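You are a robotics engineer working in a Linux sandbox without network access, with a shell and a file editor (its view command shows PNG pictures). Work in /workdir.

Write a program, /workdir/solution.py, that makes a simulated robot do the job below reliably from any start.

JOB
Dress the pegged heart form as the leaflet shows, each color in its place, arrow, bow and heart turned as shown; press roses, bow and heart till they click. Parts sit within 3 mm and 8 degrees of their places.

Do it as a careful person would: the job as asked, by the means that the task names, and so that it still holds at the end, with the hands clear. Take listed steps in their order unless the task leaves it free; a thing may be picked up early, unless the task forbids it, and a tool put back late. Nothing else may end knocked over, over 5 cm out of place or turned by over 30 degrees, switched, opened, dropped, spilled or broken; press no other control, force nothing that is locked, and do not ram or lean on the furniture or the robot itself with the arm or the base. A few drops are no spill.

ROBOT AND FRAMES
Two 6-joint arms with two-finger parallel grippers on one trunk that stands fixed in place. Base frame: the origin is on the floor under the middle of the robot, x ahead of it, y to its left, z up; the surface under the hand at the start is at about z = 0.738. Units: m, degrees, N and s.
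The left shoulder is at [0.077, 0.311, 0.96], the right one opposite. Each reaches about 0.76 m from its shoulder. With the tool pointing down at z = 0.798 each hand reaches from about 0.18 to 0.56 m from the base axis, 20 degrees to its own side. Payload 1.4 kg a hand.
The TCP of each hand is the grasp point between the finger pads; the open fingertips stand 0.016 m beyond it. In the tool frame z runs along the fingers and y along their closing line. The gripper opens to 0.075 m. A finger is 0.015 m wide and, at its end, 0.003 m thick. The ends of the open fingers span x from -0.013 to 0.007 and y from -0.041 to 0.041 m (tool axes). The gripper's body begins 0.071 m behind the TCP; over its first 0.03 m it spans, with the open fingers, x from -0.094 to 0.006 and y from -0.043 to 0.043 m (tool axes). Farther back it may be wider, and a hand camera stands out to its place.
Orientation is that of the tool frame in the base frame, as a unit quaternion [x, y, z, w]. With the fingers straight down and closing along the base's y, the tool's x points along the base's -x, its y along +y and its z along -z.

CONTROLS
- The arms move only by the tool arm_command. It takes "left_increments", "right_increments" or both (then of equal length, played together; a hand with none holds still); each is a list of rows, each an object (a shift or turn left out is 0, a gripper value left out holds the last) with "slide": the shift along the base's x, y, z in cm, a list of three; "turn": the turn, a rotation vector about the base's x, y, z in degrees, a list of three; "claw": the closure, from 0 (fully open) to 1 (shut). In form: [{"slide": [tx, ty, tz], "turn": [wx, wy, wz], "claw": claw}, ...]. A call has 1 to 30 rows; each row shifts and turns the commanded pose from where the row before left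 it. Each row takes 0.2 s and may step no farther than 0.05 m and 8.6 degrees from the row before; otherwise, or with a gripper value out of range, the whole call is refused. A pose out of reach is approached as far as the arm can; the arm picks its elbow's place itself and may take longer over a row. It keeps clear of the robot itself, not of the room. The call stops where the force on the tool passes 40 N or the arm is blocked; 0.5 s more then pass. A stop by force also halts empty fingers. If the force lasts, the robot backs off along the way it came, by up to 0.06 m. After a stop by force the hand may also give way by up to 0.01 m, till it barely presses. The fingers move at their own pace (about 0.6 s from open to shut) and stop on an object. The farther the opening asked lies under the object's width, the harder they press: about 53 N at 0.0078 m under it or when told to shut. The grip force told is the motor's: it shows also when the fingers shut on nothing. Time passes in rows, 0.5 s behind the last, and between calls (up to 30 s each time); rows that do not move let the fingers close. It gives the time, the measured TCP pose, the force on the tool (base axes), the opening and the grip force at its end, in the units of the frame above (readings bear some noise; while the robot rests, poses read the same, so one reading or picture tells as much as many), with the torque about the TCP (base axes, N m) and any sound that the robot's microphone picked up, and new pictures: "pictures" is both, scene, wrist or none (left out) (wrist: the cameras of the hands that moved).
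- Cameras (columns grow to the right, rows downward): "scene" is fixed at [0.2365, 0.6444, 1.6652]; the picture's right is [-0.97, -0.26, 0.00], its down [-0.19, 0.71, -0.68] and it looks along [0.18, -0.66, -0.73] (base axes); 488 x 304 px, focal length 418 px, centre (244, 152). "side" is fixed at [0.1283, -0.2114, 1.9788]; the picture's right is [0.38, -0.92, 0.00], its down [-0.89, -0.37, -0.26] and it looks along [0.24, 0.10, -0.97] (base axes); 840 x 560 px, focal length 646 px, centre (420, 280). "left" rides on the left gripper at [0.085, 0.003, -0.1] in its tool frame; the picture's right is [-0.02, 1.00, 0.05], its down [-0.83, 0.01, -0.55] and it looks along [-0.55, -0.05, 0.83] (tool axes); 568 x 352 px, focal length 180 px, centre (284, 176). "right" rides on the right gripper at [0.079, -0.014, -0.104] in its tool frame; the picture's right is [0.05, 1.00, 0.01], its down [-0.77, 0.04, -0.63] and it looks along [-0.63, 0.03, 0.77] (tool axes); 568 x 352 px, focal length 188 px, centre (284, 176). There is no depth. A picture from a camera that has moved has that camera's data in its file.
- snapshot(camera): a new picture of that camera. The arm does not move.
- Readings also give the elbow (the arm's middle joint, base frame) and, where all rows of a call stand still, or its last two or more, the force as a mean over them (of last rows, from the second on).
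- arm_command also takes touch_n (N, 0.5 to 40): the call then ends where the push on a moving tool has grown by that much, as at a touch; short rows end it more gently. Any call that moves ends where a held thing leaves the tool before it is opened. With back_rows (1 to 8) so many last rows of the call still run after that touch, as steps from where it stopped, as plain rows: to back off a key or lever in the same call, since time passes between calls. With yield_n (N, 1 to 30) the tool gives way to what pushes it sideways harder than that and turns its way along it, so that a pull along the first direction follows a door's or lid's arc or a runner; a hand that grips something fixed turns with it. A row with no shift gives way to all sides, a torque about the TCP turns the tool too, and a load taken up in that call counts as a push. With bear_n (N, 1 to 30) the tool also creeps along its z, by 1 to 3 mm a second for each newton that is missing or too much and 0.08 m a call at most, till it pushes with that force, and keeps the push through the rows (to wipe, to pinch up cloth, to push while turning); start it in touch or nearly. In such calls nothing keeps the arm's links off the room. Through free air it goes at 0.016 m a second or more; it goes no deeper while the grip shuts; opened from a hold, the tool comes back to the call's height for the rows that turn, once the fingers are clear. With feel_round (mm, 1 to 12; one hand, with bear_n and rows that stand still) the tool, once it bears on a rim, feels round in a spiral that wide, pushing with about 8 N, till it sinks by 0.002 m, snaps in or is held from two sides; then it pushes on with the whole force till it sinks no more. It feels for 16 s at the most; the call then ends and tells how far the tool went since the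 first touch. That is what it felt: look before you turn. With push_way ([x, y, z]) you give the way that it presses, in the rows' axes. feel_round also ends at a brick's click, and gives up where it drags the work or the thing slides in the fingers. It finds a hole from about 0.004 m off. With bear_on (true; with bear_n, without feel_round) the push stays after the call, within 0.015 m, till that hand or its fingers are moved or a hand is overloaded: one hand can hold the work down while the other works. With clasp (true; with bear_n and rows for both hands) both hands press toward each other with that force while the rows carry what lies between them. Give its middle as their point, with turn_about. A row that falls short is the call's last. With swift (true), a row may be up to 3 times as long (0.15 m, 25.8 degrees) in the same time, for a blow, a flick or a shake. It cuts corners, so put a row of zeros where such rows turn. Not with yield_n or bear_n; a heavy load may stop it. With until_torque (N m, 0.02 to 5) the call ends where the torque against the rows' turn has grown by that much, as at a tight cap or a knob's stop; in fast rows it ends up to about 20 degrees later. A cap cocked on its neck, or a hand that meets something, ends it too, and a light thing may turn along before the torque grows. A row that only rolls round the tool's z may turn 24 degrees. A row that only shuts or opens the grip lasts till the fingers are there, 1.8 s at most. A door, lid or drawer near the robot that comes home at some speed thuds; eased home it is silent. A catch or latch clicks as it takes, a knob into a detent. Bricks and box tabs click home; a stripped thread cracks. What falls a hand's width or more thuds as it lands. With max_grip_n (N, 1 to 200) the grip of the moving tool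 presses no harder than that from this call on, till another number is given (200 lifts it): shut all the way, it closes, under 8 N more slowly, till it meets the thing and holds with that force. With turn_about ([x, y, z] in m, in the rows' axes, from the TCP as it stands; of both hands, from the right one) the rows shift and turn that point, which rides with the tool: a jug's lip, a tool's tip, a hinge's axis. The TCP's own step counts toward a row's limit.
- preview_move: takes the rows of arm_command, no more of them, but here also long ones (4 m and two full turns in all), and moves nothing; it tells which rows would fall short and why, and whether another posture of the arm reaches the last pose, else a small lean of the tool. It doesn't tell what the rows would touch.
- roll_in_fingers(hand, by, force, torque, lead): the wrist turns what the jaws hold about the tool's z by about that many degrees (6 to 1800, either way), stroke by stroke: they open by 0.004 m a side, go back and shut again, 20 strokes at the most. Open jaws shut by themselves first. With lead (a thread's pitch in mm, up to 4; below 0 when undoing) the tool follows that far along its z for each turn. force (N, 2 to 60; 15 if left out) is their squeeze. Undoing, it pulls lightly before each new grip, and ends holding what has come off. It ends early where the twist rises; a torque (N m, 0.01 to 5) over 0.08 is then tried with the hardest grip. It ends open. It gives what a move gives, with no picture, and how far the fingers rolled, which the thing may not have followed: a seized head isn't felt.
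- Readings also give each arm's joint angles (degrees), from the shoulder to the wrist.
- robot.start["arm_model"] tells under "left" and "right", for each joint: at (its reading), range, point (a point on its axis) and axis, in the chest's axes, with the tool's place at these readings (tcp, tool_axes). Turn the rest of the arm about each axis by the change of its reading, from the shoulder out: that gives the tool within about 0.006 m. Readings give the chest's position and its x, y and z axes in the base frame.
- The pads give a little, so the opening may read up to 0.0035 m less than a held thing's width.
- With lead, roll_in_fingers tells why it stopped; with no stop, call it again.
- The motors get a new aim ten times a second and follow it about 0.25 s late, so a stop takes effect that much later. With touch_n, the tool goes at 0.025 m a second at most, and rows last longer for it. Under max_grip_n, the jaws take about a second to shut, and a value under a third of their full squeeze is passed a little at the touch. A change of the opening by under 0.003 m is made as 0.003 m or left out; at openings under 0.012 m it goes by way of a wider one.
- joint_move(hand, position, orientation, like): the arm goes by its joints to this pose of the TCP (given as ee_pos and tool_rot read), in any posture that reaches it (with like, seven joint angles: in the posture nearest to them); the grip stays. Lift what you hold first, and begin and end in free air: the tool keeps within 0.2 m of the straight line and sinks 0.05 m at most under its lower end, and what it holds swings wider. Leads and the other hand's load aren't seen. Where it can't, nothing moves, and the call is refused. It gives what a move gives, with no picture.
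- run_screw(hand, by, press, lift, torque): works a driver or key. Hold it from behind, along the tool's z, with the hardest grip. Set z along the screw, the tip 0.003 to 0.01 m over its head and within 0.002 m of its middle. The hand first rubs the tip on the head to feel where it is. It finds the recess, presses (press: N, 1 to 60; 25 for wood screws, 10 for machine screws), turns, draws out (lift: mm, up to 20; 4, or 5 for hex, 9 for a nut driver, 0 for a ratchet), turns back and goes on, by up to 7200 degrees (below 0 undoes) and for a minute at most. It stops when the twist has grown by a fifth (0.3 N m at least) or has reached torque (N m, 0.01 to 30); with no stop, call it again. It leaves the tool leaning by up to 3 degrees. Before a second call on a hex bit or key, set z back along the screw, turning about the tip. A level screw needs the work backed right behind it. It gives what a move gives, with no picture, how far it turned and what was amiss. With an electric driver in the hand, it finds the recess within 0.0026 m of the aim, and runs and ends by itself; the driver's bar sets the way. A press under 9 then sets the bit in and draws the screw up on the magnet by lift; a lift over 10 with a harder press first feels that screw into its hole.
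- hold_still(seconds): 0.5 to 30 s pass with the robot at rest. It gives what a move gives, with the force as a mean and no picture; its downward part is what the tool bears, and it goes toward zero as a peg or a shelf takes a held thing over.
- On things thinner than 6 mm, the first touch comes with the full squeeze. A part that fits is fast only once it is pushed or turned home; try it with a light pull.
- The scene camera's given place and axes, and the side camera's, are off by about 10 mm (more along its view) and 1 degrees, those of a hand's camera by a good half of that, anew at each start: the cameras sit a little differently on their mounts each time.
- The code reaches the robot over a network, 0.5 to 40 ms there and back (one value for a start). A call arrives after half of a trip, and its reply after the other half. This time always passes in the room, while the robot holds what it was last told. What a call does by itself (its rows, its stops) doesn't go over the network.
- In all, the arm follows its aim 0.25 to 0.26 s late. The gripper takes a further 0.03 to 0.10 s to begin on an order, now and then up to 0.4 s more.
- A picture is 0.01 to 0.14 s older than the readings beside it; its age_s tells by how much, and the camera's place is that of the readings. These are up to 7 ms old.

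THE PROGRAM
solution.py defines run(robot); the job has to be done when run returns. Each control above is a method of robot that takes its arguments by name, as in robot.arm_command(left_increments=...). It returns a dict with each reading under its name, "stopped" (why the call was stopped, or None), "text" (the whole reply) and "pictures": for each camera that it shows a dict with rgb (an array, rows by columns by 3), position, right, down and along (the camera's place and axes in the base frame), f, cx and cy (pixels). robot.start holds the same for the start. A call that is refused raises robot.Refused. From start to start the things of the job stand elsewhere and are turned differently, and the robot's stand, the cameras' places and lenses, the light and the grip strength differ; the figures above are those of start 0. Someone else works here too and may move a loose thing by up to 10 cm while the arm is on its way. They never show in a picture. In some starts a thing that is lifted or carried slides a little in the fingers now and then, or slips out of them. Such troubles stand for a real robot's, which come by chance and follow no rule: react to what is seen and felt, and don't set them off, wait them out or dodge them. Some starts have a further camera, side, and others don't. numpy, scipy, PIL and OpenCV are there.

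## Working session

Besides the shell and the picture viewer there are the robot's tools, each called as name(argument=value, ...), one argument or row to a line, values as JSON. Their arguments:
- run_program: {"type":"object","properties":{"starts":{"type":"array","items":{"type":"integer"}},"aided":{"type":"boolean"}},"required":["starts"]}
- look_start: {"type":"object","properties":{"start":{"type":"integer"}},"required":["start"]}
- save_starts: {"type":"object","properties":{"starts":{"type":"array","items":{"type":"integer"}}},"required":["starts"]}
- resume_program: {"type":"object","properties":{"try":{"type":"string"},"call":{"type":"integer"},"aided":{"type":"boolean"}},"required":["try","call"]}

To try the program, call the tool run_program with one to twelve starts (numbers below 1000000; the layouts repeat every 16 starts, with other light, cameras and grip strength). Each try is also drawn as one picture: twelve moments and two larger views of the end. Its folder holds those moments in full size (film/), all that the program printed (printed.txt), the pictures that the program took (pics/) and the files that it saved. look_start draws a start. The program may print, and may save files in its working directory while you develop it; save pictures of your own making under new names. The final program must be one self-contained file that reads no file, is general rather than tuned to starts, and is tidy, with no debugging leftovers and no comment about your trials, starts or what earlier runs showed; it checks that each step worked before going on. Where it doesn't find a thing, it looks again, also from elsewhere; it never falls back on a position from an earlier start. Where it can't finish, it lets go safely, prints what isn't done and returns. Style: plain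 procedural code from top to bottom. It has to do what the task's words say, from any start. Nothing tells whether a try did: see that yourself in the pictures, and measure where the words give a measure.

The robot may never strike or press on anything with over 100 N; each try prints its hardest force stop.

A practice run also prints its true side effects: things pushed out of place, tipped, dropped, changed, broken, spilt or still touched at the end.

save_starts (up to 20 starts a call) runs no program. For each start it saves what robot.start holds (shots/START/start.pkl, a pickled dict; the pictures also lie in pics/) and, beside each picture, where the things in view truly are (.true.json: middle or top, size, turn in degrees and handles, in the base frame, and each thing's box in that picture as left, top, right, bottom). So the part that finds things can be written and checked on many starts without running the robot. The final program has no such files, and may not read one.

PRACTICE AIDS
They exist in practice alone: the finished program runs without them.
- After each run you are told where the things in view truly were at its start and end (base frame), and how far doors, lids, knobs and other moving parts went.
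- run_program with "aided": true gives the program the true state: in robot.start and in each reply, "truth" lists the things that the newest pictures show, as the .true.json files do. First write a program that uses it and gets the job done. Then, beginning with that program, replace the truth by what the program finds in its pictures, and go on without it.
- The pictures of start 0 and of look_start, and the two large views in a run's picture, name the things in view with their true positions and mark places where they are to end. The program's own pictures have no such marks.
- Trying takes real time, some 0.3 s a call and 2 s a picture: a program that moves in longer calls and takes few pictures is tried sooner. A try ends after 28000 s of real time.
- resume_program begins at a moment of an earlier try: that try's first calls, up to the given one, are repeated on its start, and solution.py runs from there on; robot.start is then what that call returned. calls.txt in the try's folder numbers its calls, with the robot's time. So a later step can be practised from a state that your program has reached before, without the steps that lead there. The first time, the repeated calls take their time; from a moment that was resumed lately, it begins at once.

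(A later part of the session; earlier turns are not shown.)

run_program(
  starts=[7008,7009,7010,7012,7013,7014,7015,7022],
  aided=true,
)

```text
start 7008: the program ran to its end; ended at 1514 s after 761 calls; force stops 0; side effects: none; picture: runs/051_start7008/film.png
truly, at the start (base frame, m): pegged heart form middle [0.439, -0.225, 0.761], turned -104.0 degrees; cupid arrow middle [0.414, -0.603, 0.757], turned -45.0 degrees; pop-on rose middle [0.673, 0.02, 0.757], turned -16.0 degrees; pop-on rose middle [0.517, 0.12, 0.765], turned 49.0 degrees; pop-on rose middle [0.466, 0.075, 0.765], turned -39.0 degrees; pop-on rose middle [0.307, -0.019, 0.765], turned 101.0 degrees; pop-on rose middle [0.58, 0.139, 0.765], turned 92.0 degrees; pop-on rose middle [0.509, 0.004, 0.765], turned 112.0 degrees; pop-on rose middle [0.447, 0.154, 0.765], turned -172.0 degrees; pop-on rose middle [0.367, 0.056, 0.765], turned -142.0 degrees; pop-on rose middle [0.469, 0.23, 0.757], turned -117.0 degrees; pop-on rose middle [0.568, -0.017, 0.765], turned -125.0 degrees; pop-on rose middle [0.376, 0.142, 0.765], turned -144.0 degrees; ribbon bow middle [0.468, -0.448, 0.755], turned -119.0 degrees; pop-on heart middle [0.368, -0.436, 0.754], turned 29.0 degrees; wreath project board middle [0.436, -0.214, 0.743], turned -99.0 degrees
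truly, at the end (base frame, m): pegged heart form middle [0.438, -0.225, 0.761], turned -104.0 degrees; cupid arrow middle [0.414, -0.603, 0.757], turned -45.0 degrees; pop-on rose middle [0.326, -0.197, 0.784], turned -40.0 degrees; pop-on rose middle [0.467, -0.115, 0.784], turned 35.0 degrees; pop-on rose middle [0.411, -0.336, 0.784], turned -110.0 degrees; pop-on rose middle [0.51, -0.346, 0.784], turned 70.0 degrees; pop-on rose middle [0.354, -0.243, 0.784], turned 46.0 degrees; pop-on rose middle [0.559, -0.153, 0.784], turned 110.0 degrees; pop-on rose middle [0.366, -0.176, 0.791], turned 169.0 degrees; pop-on rose middle [0.367, 0.056, 0.765], turned -142.0 degrees; pop-on rose middle [0.469, 0.23, 0.757], turned -117.0 degrees; pop-on rose middle [0.568, -0.017, 0.765], turned -125.0 degrees; pop-on rose middle [0.376, 0.142, 0.765], turned -144.0 degrees; ribbon bow middle [0.468, -0.448, 0.755], turned -119.0 degrees; pop-on heart middle [0.368, -0.436, 0.754], turned 29.0 degrees; wreath project board middle [0.436, -0.214, 0.743], turned -99.0 degrees
Trying again: dropped 6
Trying again: no way to take the cream rose
Trying again: no way to take the cream rose
Trying again: no cream rose in sight
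Trying again: no way to take the cream rose
Trying again: no way to take the cream rose
Trying again: no way to take the cream rose
Trying again: no way to take the cream rose
Trying again: no way to take the cream rose
Not done: cream rose, pink rose, pink rose, pink rose, pink rose, arrow, bow, heart

start 7009: the program ran to its end; ended at 1905 s after 946 calls; force stops 1, the hardest at 40 N; side effects: none; picture: runs/051_start7009/film.png
truly, at the start (base frame, m): pegged heart form middle [0.487, -0.19, 0.764], turned -89.0 degrees; cupid arrow middle [0.484, -0.525, 0.759], turned 24.0 degrees; pop-on rose middle [0.54, 0.106, 0.768], turned 79.0 degrees; pop-on rose middle [0.567, 0.2, 0.768], turned -23.0 degrees; pop-on rose middle [0.474, 0.254, 0.76], turned 114.0 degrees; pop-on rose middle [0.366, 0.217, 0.768], turned -170.0 degrees; pop-on rose middle [0.344, -0.011, 0.768], turned 157.0 degrees; pop-on rose middle [0.624, 0.034, 0.768], turned -152.0 degrees; pop-on rose middle [0.441, 0.05, 0.768], turned 91.0 degrees; pop-on rose middle [0.626, 0.114, 0.768], turned -23.0 degrees; pop-on rose middle [0.663, 0.201, 0.76], turned 107.0 degrees; pop-on rose middle [0.499, 0.171, 0.768], turned 129.0 degrees; pop-on rose middle [0.426, 0.129, 0.768], turned 155.0 degrees; ribbon bow middle [0.558, -0.409, 0.757], turned -108.0 degrees; pop-on heart middle [0.362, -0.411, 0.756], turned -115.0 degrees; wreath project board middle [0.484, -0.179, 0.744], turned -88.0 degrees
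truly, at the end (base frame, m): pegged heart form middle [0.484, -0.202, 0.764], turned -87.0 degrees; cupid arrow middle [0.484, -0.525, 0.759], turned 24.0 degrees; pop-on rose middle [0.491, -0.327, 0.789], turned 20.0 degrees; pop-on rose middle [0.479, -0.077, 0.789], turned -35.0 degrees; pop-on rose middle [0.357, -0.209, 0.789], turned 67.0 degrees; pop-on rose middle [0.402, -0.249, 0.789], turned 99.0 degrees; pop-on rose middle [0.598, -0.306, 0.789], turned 126.0 degrees; pop-on rose middle [0.397, -0.165, 0.789], turned 133.0 degrees; pop-on rose middle [0.587, -0.088, 0.789], turned 62.0 degrees; pop-on rose middle [0.608, -0.143, 0.789], turned -105.0 degrees; pop-on rose middle [0.446, -0.289, 0.789], turned -27.0 degrees; pop-on rose middle [0.613, -0.249, 0.789], turned 142.0 degrees; pop-on rose middle [0.944, 0.093, 0.763], turned 162.0 degrees; ribbon bow middle [0.558, -0.409, 0.757], turned -108.0 degrees; pop-on heart middle [0.362, -0.411, 0.756], turned -115.0 degrees
Trying again: dropped 7
Trying again: dropped 9
Trying again: no way to take the pink rose
Trying again: no way to take the pink rose
Trying again: no pink rose in sight
Trying again: the pink rose is caught on something
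Trying again: no pink rose in sight
Trying again: no pink rose in sight
Trying again: no pink rose in sight
Trying again: no pink rose in sight
Trying again: no pink rose in sight
Not done: pink rose, arrow, bow, heart

start 7010: the program ran to its end; ended at 2173 s after 1059 calls; force stops 0; side effects: rose arrow was dropped, not set down; picture: runs/051_start7010/film.png
truly, at the start (base frame, m): pegged heart form middle [0.451, -0.314, 0.763], turned -99.0 degrees; cupid arrow middle [0.409, -0.663, 0.758], turned -176.0 degrees; pop-on rose middle [0.422, -0.034, 0.767], turned -70.0 degrees; pop-on rose middle [0.553, 0.107, 0.758], turned 170.0 degrees; pop-on rose middle [0.377, 0.088, 0.767], turned -112.0 degrees; pop-on rose middle [0.374, 0.012, 0.767], turned -35.0 degrees; pop-on rose middle [0.637, 0.082, 0.758], turned -11.0 degrees; pop-on rose middle [0.644, 0.034, 0.767], turned -62.0 degrees; pop-on rose middle [0.502, 0.037, 0.767], turned -155.0 degrees; pop-on rose middle [0.34, -0.094, 0.767], turned 65.0 degrees; pop-on rose middle [0.568, -0.038, 0.767], turned 137.0 degrees; pop-on rose middle [0.433, 0.038, 0.767], turned 146.0 degrees; pop-on rose middle [0.506, -0.083, 0.767], turned 133.0 degrees; ribbon bow middle [0.485, -0.543, 0.756], turned -117.0 degrees; pop-on heart middle [0.36, -0.495, 0.755], turned -82.0 degrees; wreath project board middle [0.445, -0.308, 0.743], turned -97.0 degrees
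truly, at the end (base frame, m): pegged heart form middle [0.45, -0.314, 0.763], turned -99.0 degrees; cupid arrow middle [0.499, -0.425, 0.781], turned -94.0 degrees; pop-on rose middle [0.469, -0.196, 0.787], turned -98.0 degrees; pop-on rose middle [0.331, -0.296, 0.787], turned 144.0 degrees; pop-on rose middle [0.433, -0.432, 0.787], turned 175.0 degrees; pop-on rose middle [0.536, -0.431, 0.787], turned -62.0 degrees; pop-on rose middle [0.376, -0.262, 0.787], turned 164.0 degrees; pop-on rose middle [0.364, -0.341, 0.787], turned 179.0 degrees; pop-on rose middle [0.567, -0.227, 0.787], turned 160.0 degrees; pop-on rose middle [0.524, -0.193, 0.787], turned 38.0 degrees; pop-on rose middle [0.398, -0.387, 0.787], turned 81.0 degrees; pop-on rose middle [0.576, -0.282, 0.787], turned 45.0 degrees; pop-on rose middle [0.561, -0.382, 0.787], turned 148.0 degrees; ribbon bow middle [0.485, -0.543, 0.756], turned -117.0 degrees; pop-on heart middle [0.36, -0.495, 0.755], turned -82.0 degrees; wreath project board middle [0.445, -0.308, 0.743], turned -97.0 degrees
Trying again: dropped 5
Trying again: dropped 9
Trying again: stopped in row 5 (right hand): the held thing left the tool; the commanded pose is now the measured one
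Trying again: dropped 11
Trying again: no way to take the arrow
Trying again: no way to take the arrow
Trying again: no way to take the arrow
Trying again: no way to take the arrow
Trying again: no way to take the arrow
Trying again: no way to take the arrow
Trying again: no way to take the arrow
Not done: arrow, bow, heart

start 7012: the program ran to its end; ended at 2733 s after 1296 calls; force stops 0; side effects: rose arrow was dropped, not set down; picture: runs/051_start7012/film.png
truly, at the start (base frame, m): pegged heart form middle [0.383, -0.168, 0.759], turned -99.0 degrees; cupid arrow middle [0.306, -0.48, 0.754], turned 177.0 degrees; pop-on rose middle [0.298, 0.181, 0.763], turned -164.0 degrees; pop-on rose middle [0.311, 0.098, 0.763], turned -157.0 degrees; pop-on rose middle [0.606, 0.081, 0.754], turned 179.0 degrees; pop-on rose middle [0.295, 0.032, 0.763], turned -16.0 degrees; pop-on rose middle [0.536, 0.125, 0.763], turned -146.0 degrees; pop-on rose middle [0.358, 0.008, 0.763], turned -175.0 degrees; pop-on rose middle [0.384, 0.089, 0.763], turned -85.0 degrees; pop-on rose middle [0.516, 0.058, 0.763], turned 162.0 degrees; pop-on rose middle [0.476, 0.11, 0.763], turned 87.0 degrees; pop-on rose middle [0.583, 0.195, 0.754], turned -26.0 degrees; pop-on rose middle [0.431, 0.026, 0.763], turned 90.0 degrees; ribbon bow middle [0.478, -0.625, 0.744], turned -32.0 degrees; pop-on heart middle [0.257, -0.421, 0.752], turned -30.0 degrees; wreath project board middle [0.365, -0.172, 0.74], turned -100.0 degrees
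truly, at the end (base frame, m): pegged heart form middle [0.383, -0.168, 0.759], turned -99.0 degrees; cupid arrow middle [0.412, -0.29, 0.773], turned -100.0 degrees; pop-on rose middle [0.4, -0.058, 0.781], turned 167.0 degrees; pop-on rose middle [0.367, -0.278, 0.781], turned 112.0 degrees; pop-on rose middle [0.271, -0.151, 0.781], turned 131.0 degrees; pop-on rose middle [0.493, -0.087, 0.781], turned -105.0 degrees; pop-on rose middle [0.314, -0.119, 0.781], turned -51.0 degrees; pop-on rose middle [0.302, -0.193, 0.781], turned 170.0 degrees; pop-on rose middle [0.464, -0.278, 0.781], turned -119.0 degrees; pop-on rose middle [0.501, -0.138, 0.781], turned 72.0 degrees; pop-on rose middle [0.452, -0.054, 0.781], turned -20.0 degrees; pop-on rose middle [0.334, -0.236, 0.781], turned -71.0 degrees; pop-on rose middle [0.487, -0.232, 0.781], turned 102.0 degrees; ribbon bow middle [0.478, -0.625, 0.744], turned -32.0 degrees; pop-on heart middle [0.257, -0.421, 0.752], turned -30.0 degrees; wreath project board middle [0.365, -0.172, 0.74], turned -100.0 degrees
Trying again: dropped 6
Trying again: dropped 8
Trying again: no way to take the pink rose
Trying again: no way to take the pink rose
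Trying again: no way to take the pink rose
Trying again: no way to take the pink rose
Trying again: dropped 11
Trying again: no way to take the arrow
Trying again: no way to take the arrow
Trying again: no arrow in sight
Trying again: no way to take the arrow
Trying again: no way to take the arrow
Trying again: no way to take the arrow
Not done: arrow, bow, heart

start 7013: the program crashed; ended at 2903 s after 1301 calls; force stops 0; side effects: rose arrow was dropped, not set down; picture: runs/051_start7013/film.png
truly, at the start (base frame, m): pegged heart form middle [0.467, -0.125, 0.762], turned -91.0 degrees; cupid arrow middle [0.568, -0.507, 0.758], turned -151.0 degrees; pop-on rose middle [0.373, 0.176, 0.766], turned -155.0 degrees; pop-on rose middle [0.626, 0.074, 0.766], turned 64.0 degrees; pop-on rose middle [0.581, 0.243, 0.766], turned -132.0 degrees; pop-on rose middle [0.437, 0.073, 0.766], turned 70.0 degrees; pop-on rose middle [0.611, 0.195, 0.766], turned 30.0 degrees; pop-on rose middle [0.503, 0.146, 0.766], turned -11.0 degrees; pop-on rose middle [0.387, 0.288, 0.757], turned -132.0 degrees; pop-on rose middle [0.361, 0.091, 0.766], turned -58.0 degrees; pop-on rose middle [0.656, 0.289, 0.757], turned 81.0 degrees; pop-on rose middle [0.462, 0.204, 0.766], turned 44.0 degrees; pop-on rose middle [0.326, 0.208, 0.766], turned 156.0 degrees; ribbon bow middle [0.568, -0.348, 0.756], turned -107.0 degrees; pop-on heart middle [0.472, -0.325, 0.755], turned 176.0 degrees; wreath project board middle [0.488, -0.122, 0.743], turned -87.0 degrees
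truly, at the end (base frame, m): pegged heart form middle [0.466, -0.125, 0.762], turned -91.0 degrees; cupid arrow middle [0.528, -0.291, 0.799], turned -115.0 degrees; pop-on rose middle [0.464, -0.241, 0.786], turned 102.0 degrees; pop-on rose middle [0.349, -0.122, 0.786], turned 13.0 degrees; pop-on rose middle [0.469, -0.009, 0.786], turned -98.0 degrees; pop-on rose middle [0.564, -0.228, 0.786], turned 55.0 degrees; pop-on rose middle [0.387, -0.162, 0.786], turned 1.0 degrees; pop-on rose middle [0.569, -0.026, 0.786], turned -15.0 degrees; pop-on rose middle [0.388, -0.084, 0.786], turned -115.0 degrees; pop-on rose middle [0.522, 0.002, 0.786], turned 126.0 degrees; pop-on rose middle [0.584, -0.078, 0.786], turned 22.0 degrees; pop-on rose middle [0.425, -0.202, 0.786], turned 15.0 degrees; pop-on rose middle [0.582, -0.177, 0.786], turned 142.0 degrees; ribbon bow middle [0.568, -0.348, 0.756], turned -107.0 degrees; pop-on heart middle [0.472, -0.325, 0.755], turned 176.0 degrees
no way to take the arrow
Trying again: no way to take the arrow
Trying again: no arrow in sight
Trying again: no way to take the arrow
Trying again: no way to take the arrow
Trying again: the fingers did not close on the arrow
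Trying again: no arrow in sight
Trying again: no way to take the arrow
Traceback (most recent call last):
  File "solution.py", line 2262, in run
    attempt(world, dress_form)
    ~~~~~~~^^^^^^^^^^^^^^^^^^^
  File "solution.py", line 2249, in attempt
    action(world, *arguments)
    ~~~~~~^^^^^^^^^^^^^^^^^^^
  File "solution.py", line 2234, in dress_form
    work_on(world, steps[0])
    ~~~~~~~^^^^^^^^^^^^^^^^^
  File "solution.py", line 2182, in work_on
    elif pick(world, move):
         ~~~~^^^^^^^^^^^^^
  File "solution.py", line 1945, in pick
    look_again(world, gone, view)
    ~~~~~~~~~~^^^^^^^^^^^^^^^^^^^
  File "solution.py", line 1476, in look_again
    views = [*views, *study(world, near, point, 0.02, 4), *study(world, other_arm(world, near), point, 0.02, 2)]
                                                           ~~~~~^^^^^^^^^^^^^^^^^^^^^^^^^^^^^^^^^^^^^^^^^^^^^^^
  File "solution.py", line 997, in study
    return take_pictures(world, arm, sorted(poses, key=lambda pose: norm(pose[:3, 3] - point))[:count])
  File "solution.py", line 973, in take_pictures
    travel(world, arm, poses.pop(nearest), OPENING, rest=3, picture=True)
    ~~~~~~^^^^^^^^^^^^^^^^^^^^^^^^^^^^^^^^^^^^^^^^^^^^^^^^^^^^^^^^^^^^^^^
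  File "solution.py", line 583, in travel
    follow(arm, path[1:] or path, rest, width=width, **options)
    ~~~~~~^^^^^^^^^^^^^^^^^^^^^^^^^^^^^^^^^^^^^^^^^^^^^^^^^^^^^
  File "solution.py", line 394, in follow
    command(arm, aims + aims[-1:] * rest + [last], **options)
    ~~~~~~~^^^^^^^^^^^^^^^^^^^^^^^^^^^^^^^^^^^^^^^^^^^^^^^^^^
  File "solution.py", line 372, in command
    reply = play(arm, rows[:30], pictures="wrist" if picture and len(rows) <= 30 else "none")
  File "solution.py", line 343, in play
    reply = arm["robot"].arm_command(**{arm["name"] + "_increments": rows}, **options)
  File "solution.py", line 2281, in f
    if _time.time()-_T0>_LIMIT[0] or s.n>1300: raise TimeoutError('watchdog')
                                               ^^^^^^^^^^^^^^^^^^^^^^^^^^^^^^
TimeoutError: watchdog

start 7014: the program ran to its end; ended at 2216 s after 1126 calls; force stops 0; side effects: none; picture: runs/051_start7014/film.png
truly, at the start (base frame, m): pegged heart form middle [0.503, -0.092, 0.757], turned -75.0 degrees; cupid arrow middle [0.619, -0.456, 0.752], turned 53.0 degrees; pop-on rose middle [0.467, 0.15, 0.761], turned -2.0 degrees; pop-on rose middle [0.522, 0.286, 0.761], turned -122.0 degrees; pop-on rose middle [0.504, 0.335, 0.753], turned 4.0 degrees; pop-on rose middle [0.62, 0.196, 0.753], turned 35.0 degrees; pop-on rose middle [0.377, 0.213, 0.761], turned 85.0 degrees; pop-on rose middle [0.545, 0.193, 0.761], turned -83.0 degrees; pop-on rose middle [0.279, 0.147, 0.761], turned 130.0 degrees; pop-on rose middle [0.448, 0.236, 0.761], turned -73.0 degrees; pop-on rose middle [0.549, 0.131, 0.761], turned -121.0 degrees; pop-on rose middle [0.427, 0.099, 0.761], turned 108.0 degrees; pop-on rose middle [0.252, 0.262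, 0.753], turned -66.0 degrees; ribbon bow middle [0.608, -0.3, 0.75], turned -97.0 degrees; pop-on heart middle [0.406, -0.295, 0.749], turned -1.0 degrees; wreath project board middle [0.49, -0.103, 0.737], turned -77.0 degrees
truly, at the end (base frame, m): pegged heart form middle [0.467, -0.089, 0.757], turned -92.0 degrees; cupid arrow middle [0.487, -0.123, 0.778], turned -62.0 degrees; pop-on rose middle [0.339, -0.084, 0.782], turned -77.0 degrees; pop-on rose middle [0.463, -0.216, 0.782], turned -118.0 degrees; pop-on rose middle [0.473, 0.038, 0.782], turned -10.0 degrees; pop-on rose middle [0.582, 0.017, 0.782], turned 19.0 degrees; pop-on rose middle [0.38, -0.128, 0.782], turned 38.0 degrees; pop-on rose middle [0.383, -0.043, 0.782], turned -31.0 degrees; pop-on rose middle [0.573, -0.203, 0.782], turned 74.0 degrees; pop-on rose middle [0.421, -0.173, 0.782], turned -104.0 degrees; pop-on rose middle [0.598, -0.04, 0.782], turned -152.0 degrees; pop-on rose middle [0.593, -0.148, 0.782], turned 126.0 degrees; pop-on rose middle [0.532, 0.048, 0.782], turned -178.0 degrees; ribbon bow middle [0.608, -0.3, 0.75], turned -97.0 degrees; pop-on heart middle [0.406, -0.295, 0.749], turned -1.0 degrees
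Trying again: dropped 6
  return _methods._mean(a, axis=axis, dtype=dtype,
  ret = ret.dtype.type(ret / rcount)
Trying again: the fingers did not close on the cream rose
Trying again: no way to take the cream rose
Trying again: dropped 10
Trying again: no pink rose in sight
Trying again: no pink rose in sight
Trying again: dropped 11
Trying again: no way to take the arrow
Trying again: no way to take the arrow
Trying again: no way to take the arrow
Trying again: no way to take the arrow
Trying again: no way to take the arrow
Trying again: no way to take the arrow
Not done: arrow, bow, heart

start 7015: the program ran to its end; ended at 1843 s after 922 calls; force stops 0; side effects: rose arrow was dropped, not set down; picture: runs/051_start7015/film.png
truly, at the start (base frame, m): pegged heart form middle [0.48, -0.227, 0.761], turned -83.0 degrees; cupid arrow middle [0.471, -0.582, 0.757], turned -5.0 degrees; pop-on rose middle [0.343, 0.171, 0.765], turned -114.0 degrees; pop-on rose middle [0.654, 0.119, 0.757], turned -166.0 degrees; pop-on rose middle [0.426, 0.192, 0.757], turned -21.0 degrees; pop-on rose middle [0.502, 0.07, 0.765], turned 113.0 degrees; pop-on rose middle [0.316, 0.077, 0.765], turned 44.0 degrees; pop-on rose middle [0.594, 0.045, 0.765], turned 114.0 degrees; pop-on rose middle [0.445, 0.056, 0.765], turned 51.0 degrees; pop-on rose middle [0.567, 0.154, 0.765], turned 91.0 degrees; pop-on rose middle [0.519, 0.209, 0.757], turned -87.0 degrees; pop-on rose middle [0.482, 0.126, 0.765], turned 77.0 degrees; pop-on rose middle [0.505, 0.005, 0.765], turned -48.0 degrees; ribbon bow middle [0.542, -0.439, 0.757], turned -109.0 degrees; pop-on heart middle [0.363, -0.632, 0.745], turned 13.0 degrees; wreath project board middle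 [0.473, -0.216, 0.742], turned -89.0 degrees
truly, at the end (base frame, m): pegged heart form middle [0.479, -0.226, 0.761], turned -83.0 degrees; cupid arrow middle [0.5, -0.269, 0.78], turned -52.0 degrees; pop-on rose middle [0.495, -0.346, 0.786], turned 176.0 degrees; pop-on rose middle [0.357, -0.241, 0.786], turned 132.0 degrees; pop-on rose middle [0.465, -0.105, 0.786], turned -32.0 degrees; pop-on rose middle [0.403, -0.276, 0.786], turned 7.0 degrees; pop-on rose middle [0.596, -0.318, 0.786], turned 0.0 degrees; pop-on rose middle [0.393, -0.195, 0.786], turned 39.0 degrees; pop-on rose middle [0.571, -0.109, 0.786], turned 21.0 degrees; pop-on rose middle [0.595, -0.16, 0.786], turned -5.0 degrees; pop-on rose middle [0.448, -0.312, 0.786], turned 164.0 degrees; pop-on rose middle [0.607, -0.262, 0.786], turned 93.0 degrees; pop-on rose middle [0.519, -0.087, 0.786], turned 79.0 degrees; ribbon bow middle [0.541, -0.439, 0.757], turned -109.0 degrees; pop-on heart middle [0.363, -0.632, 0.745], turned 13.0 degrees; wreath project board middle [0.473, -0.216, 0.742], turned -89.0 degrees
Trying again: dropped 7
Trying again: dropped 10
Trying again: dropped 11
Trying again: no way to take the arrow
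Trying again: no way to take the arrow
Trying again: no way to take the arrow
Trying again: no way to take the arrow
Trying again: no way to take the arrow
Trying again: no way to take the arrow
Trying again: no way to take the arrow
Not done: arrow, bow, heart

start 7022: the program crashed; ended at 2777 s after 1301 calls; force stops 0; side effects: rose arrow was dropped, not set down; picture: runs/051_start7022/film.png
truly, at the start (base frame, m): pegged heart form middle [0.41, -0.126, 0.761], turned -90.0 degrees; cupid arrow middle [0.323, -0.493, 0.757], turned -14.0 degrees; pop-on rose middle [0.599, 0.079, 0.765], turned 141.0 degrees; pop-on rose middle [0.559, 0.014, 0.765], turned 18.0 degrees; pop-on rose middle [0.407, 0.114, 0.765], turned -35.0 degrees; pop-on rose middle [0.327, 0.146, 0.765], turned -137.0 degrees; pop-on rose middle [0.578, 0.255, 0.756], turned -14.0 degrees; pop-on rose middle [0.343, 0.245, 0.765], turned 89.0 degrees; pop-on rose middle [0.58, 0.168, 0.765], turned 160.0 degrees; pop-on rose middle [0.411, 0.281, 0.756], turned -78.0 degrees; pop-on rose middle [0.346, 0.061, 0.765], turned -157.0 degrees; pop-on rose middle [0.486, 0.269, 0.756], turned -105.0 degrees; pop-on rose middle [0.645, 0.229, 0.756], turned -93.0 degrees; ribbon bow middle [0.431, -0.386, 0.755], turned -118.0 degrees; pop-on heart middle [0.251, -0.53, 0.754], turned -127.0 degrees; wreath project board middle [0.396, -0.147, 0.742], turned -98.0 degrees
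truly, at the end (base frame, m): pegged heart form middle [0.408, -0.126, 0.761], turned -90.0 degrees; cupid arrow middle [0.404, -0.149, 0.781], turned -65.0 degrees; pop-on rose middle [0.291, -0.126, 0.784], turned 99.0 degrees; pop-on rose middle [0.408, -0.011, 0.784], turned 16.0 degrees; pop-on rose middle [0.409, -0.24, 0.784], turned -81.0 degrees; pop-on rose middle [0.507, -0.225, 0.784], turned -167.0 degrees; pop-on rose middle [0.33, -0.164, 0.784], turned -158.0 degrees; pop-on rose middle [0.507, -0.026, 0.784], turned 30.0 degrees; pop-on rose middle [0.33, -0.087, 0.784], turned 69.0 degrees; pop-on rose middle [0.369, -0.203, 0.784], turned -136.0 degrees; pop-on rose middle [0.524, -0.174, 0.784], turned -157.0 degrees; pop-on rose middle [0.523, -0.077, 0.784], turned -165.0 degrees; pop-on rose middle [0.46, 0.001, 0.784], turned 101.0 degrees; ribbon bow middle [0.431, -0.386, 0.755], turned -118.0 degrees; pop-on heart middle [0.251, -0.53, 0.754], turned -127.0 degrees
no way to take the arrow
Trying again: the fingers did not close on the arrow
Trying again: no way to take the arrow
Trying again: the fingers did not close on the arrow
Traceback (most recent call last):
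  File "solution.py", line 2262, in run
    attempt(world, dress_form)
    ~~~~~~~^^^^^^^^^^^^^^^^^^^
  File "solution.py", line 2249, in attempt
    action(world, *arguments)
    ~~~~~~^^^^^^^^^^^^^^^^^^^
  File "solution.py", line 2234, in dress_form
    work_on(world, steps[0])
    ~~~~~~~^^^^^^^^^^^^^^^^^
  File "solution.py", line 2179, in work_on
    make_way(world, parts, target)
    ~~~~~~~~^^^^^^^^^^^^^^^^^^^^^^
  File "solution.py", line 2148, in make_way
    return relay(world, move)
  File "solution.py", line 2138, in relay
    if pick(world, move):
       ~~~~^^^^^^^^^^^^^
  File "solution.py", line 1945, in pick
    look_again(world, gone, view)
    ~~~~~~~~~~^^^^^^^^^^^^^^^^^^^
  File "solution.py", line 1476, in look_again
    views = [*views, *study(world, near, point, 0.02, 4), *study(world, other_arm(world, near), point, 0.02, 2)]
                      ~~~~~^^^^^^^^^^^^^^^^^^^^^^^^^^^^^
  File "solution.py", line 997, in study
    return take_pictures(world, arm, sorted(poses, key=lambda pose: norm(pose[:3, 3] - point))[:count])
  File "solution.py", line 973, in take_pictures
    travel(world, arm, poses.pop(nearest), OPENING, rest=3, picture=True)
    ~~~~~~^^^^^^^^^^^^^^^^^^^^^^^^^^^^^^^^^^^^^^^^^^^^^^^^^^^^^^^^^^^^^^^
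  File "solution.py", line 583, in travel
    follow(arm, path[1:] or path, rest, width=width, **options)
    ~~~~~~^^^^^^^^^^^^^^^^^^^^^^^^^^^^^^^^^^^^^^^^^^^^^^^^^^^^^
  File "solution.py", line 394, in follow
    command(arm, aims + aims[-1:] * rest + [last], **options)
    ~~~~~~~^^^^^^^^^^^^^^^^^^^^^^^^^^^^^^^^^^^^^^^^^^^^^^^^^^
  File "solution.py", line 372, in command
    reply = play(arm, rows[:30], pictures="wrist" if picture and len(rows) <= 30 else "none")
  File "solution.py", line 343, in play
    reply = arm["robot"].arm_command(**{arm["name"] + "_increments": rows}, **options)
  File "solution.py", line 2281, in f
    if _time.time()-_T0>_LIMIT[0] or s.n>1300: raise TimeoutError('watchdog')
                                               ^^^^^^^^^^^^^^^^^^^^^^^^^^^^^^
TimeoutError: watchdog
```

```bash
cd /workdir && ls -la | head -40 && wc -l src/* && ls runs | tail -20 && df -h . && diff -rq src src_v11
```

```text
total 34788
drwxr-xr-x  21 agent agent     4096 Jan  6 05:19 .
drwxr-xr-x  22 root  root      4096 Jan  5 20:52 ..
-rw-r--r--   1 agent agent     1564 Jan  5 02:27 W.py
drwxr-xr-x   2 agent agent     4096 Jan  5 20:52 __pycache__
-rw-r--r--   1 agent agent      340 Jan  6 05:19 _e.py
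-rw-r--r--   1 agent agent      817 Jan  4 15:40 a1.py
-rw-r--r--   1 agent agent 25240306 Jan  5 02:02 bowv.pkl
-rw-r--r--   1 agent agent      595 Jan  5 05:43 build.py
-rw-r--r--   1 agent agent     1397 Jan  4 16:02 c1.py
-rw-r--r--   1 agent agent     1920 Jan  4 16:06 c2.py
-rw-r--r--   1 agent agent     5305 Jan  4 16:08 c3.py
-rw-r--r--   1 agent agent     1095 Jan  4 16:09 c4.py
-rw-r--r--   1 agent agent     1291 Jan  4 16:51 c5.py
-rw-r--r--   1 agent agent      321 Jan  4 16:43 calls.py
-rw-r--r--   1 agent agent  3865159 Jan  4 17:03 col.pkl
-rw-r--r--   1 agent agent    80763 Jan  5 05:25 dabs.pkl
-rw-r--r--   1 agent agent     4656 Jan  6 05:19 dev.py
-rw-r--r--   1 agent agent      248 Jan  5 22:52 dl.sh
-rw-r--r--   1 agent agent     1343 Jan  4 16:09 e1.py
-rw-r--r--   1 agent agent      410 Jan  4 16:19 e2.py
-rw-r--r--   1 agent agent      653 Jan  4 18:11 e20.py
-rw-r--r--   1 agent agent     3675 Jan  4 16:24 e3.py
-rw-r--r--   1 agent agent     2953 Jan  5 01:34 e30.py
-rw-r--r--   1 agent agent     1579 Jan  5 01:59 e31.py
-rw-r--r--   1 agent agent     1773 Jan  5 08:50 e32.py
-rw-r--r--   1 agent agent      737 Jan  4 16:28 e4.py
-rw-r--r--   1 agent agent     3567 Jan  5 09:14 e40.py
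-rw-r--r--   1 agent agent     1920 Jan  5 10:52 e41.py
-rw-r--r--   1 agent agent     3521 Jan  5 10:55 e42.py
-rw-r--r--   1 agent agent     3348 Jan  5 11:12 e43.py
-rw-r--r--   1 agent agent      573 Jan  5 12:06 e44.py
-rw-r--r--   1 agent agent     4493 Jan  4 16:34 e5.py
-rw-r--r--   1 agent agent     2411 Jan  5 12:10 e50.py
-rw-r--r--   1 agent agent     1314 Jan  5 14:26 e51.py
-rw-r--r--   1 agent agent      328 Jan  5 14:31 e52.py
-rw-r--r--   1 agent agent     1712 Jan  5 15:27 e53.py
-rw-r--r--   1 agent agent      671 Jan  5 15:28 e54.py
-rw-r--r--   1 agent agent     4878 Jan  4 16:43 e6.py
-rw-r--r--   1 agent agent      117 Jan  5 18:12 e60.py
   110 src/10_base.py
    91 src/15_shapes.py
   235 src/20_arm.py
   153 src/25_space.py
   212 src/30_vision.py
   139 src/40_calib.py
   120 src/45_survey.py
   146 src/50_parts.py
   334 src/55_find.py
   292 src/60_plan.py
   293 src/70_handle.py
   140 src/80_job.py
  2265 total
044_start6024
044_start6025
044_start6026
044_start6027
044_start6028
044_start6029
045_start6024
046_start6024
047_start6024
048_start6024
049_start6024
050_start6024
051_start7008
051_start7009
051_start7010
051_start7012
051_start7013
051_start7014
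051_start7015
051_start7022
Filesystem      Size  Used Avail Use% Mounted on
/dev/vda        252G  8.5G   73G  11% /
Files src/15_shapes.py and src_v11/15_shapes.py differ
Files src/50_parts.py and src_v11/50_parts.py differ
Files src/55_find.py and src_v11/55_find.py differ
Files src/60_plan.py and src_v11/60_plan.py differ
Files src/70_handle.py and src_v11/70_handle.py differ
Files src/80_job.py and src_v11/80_job.py differ
```

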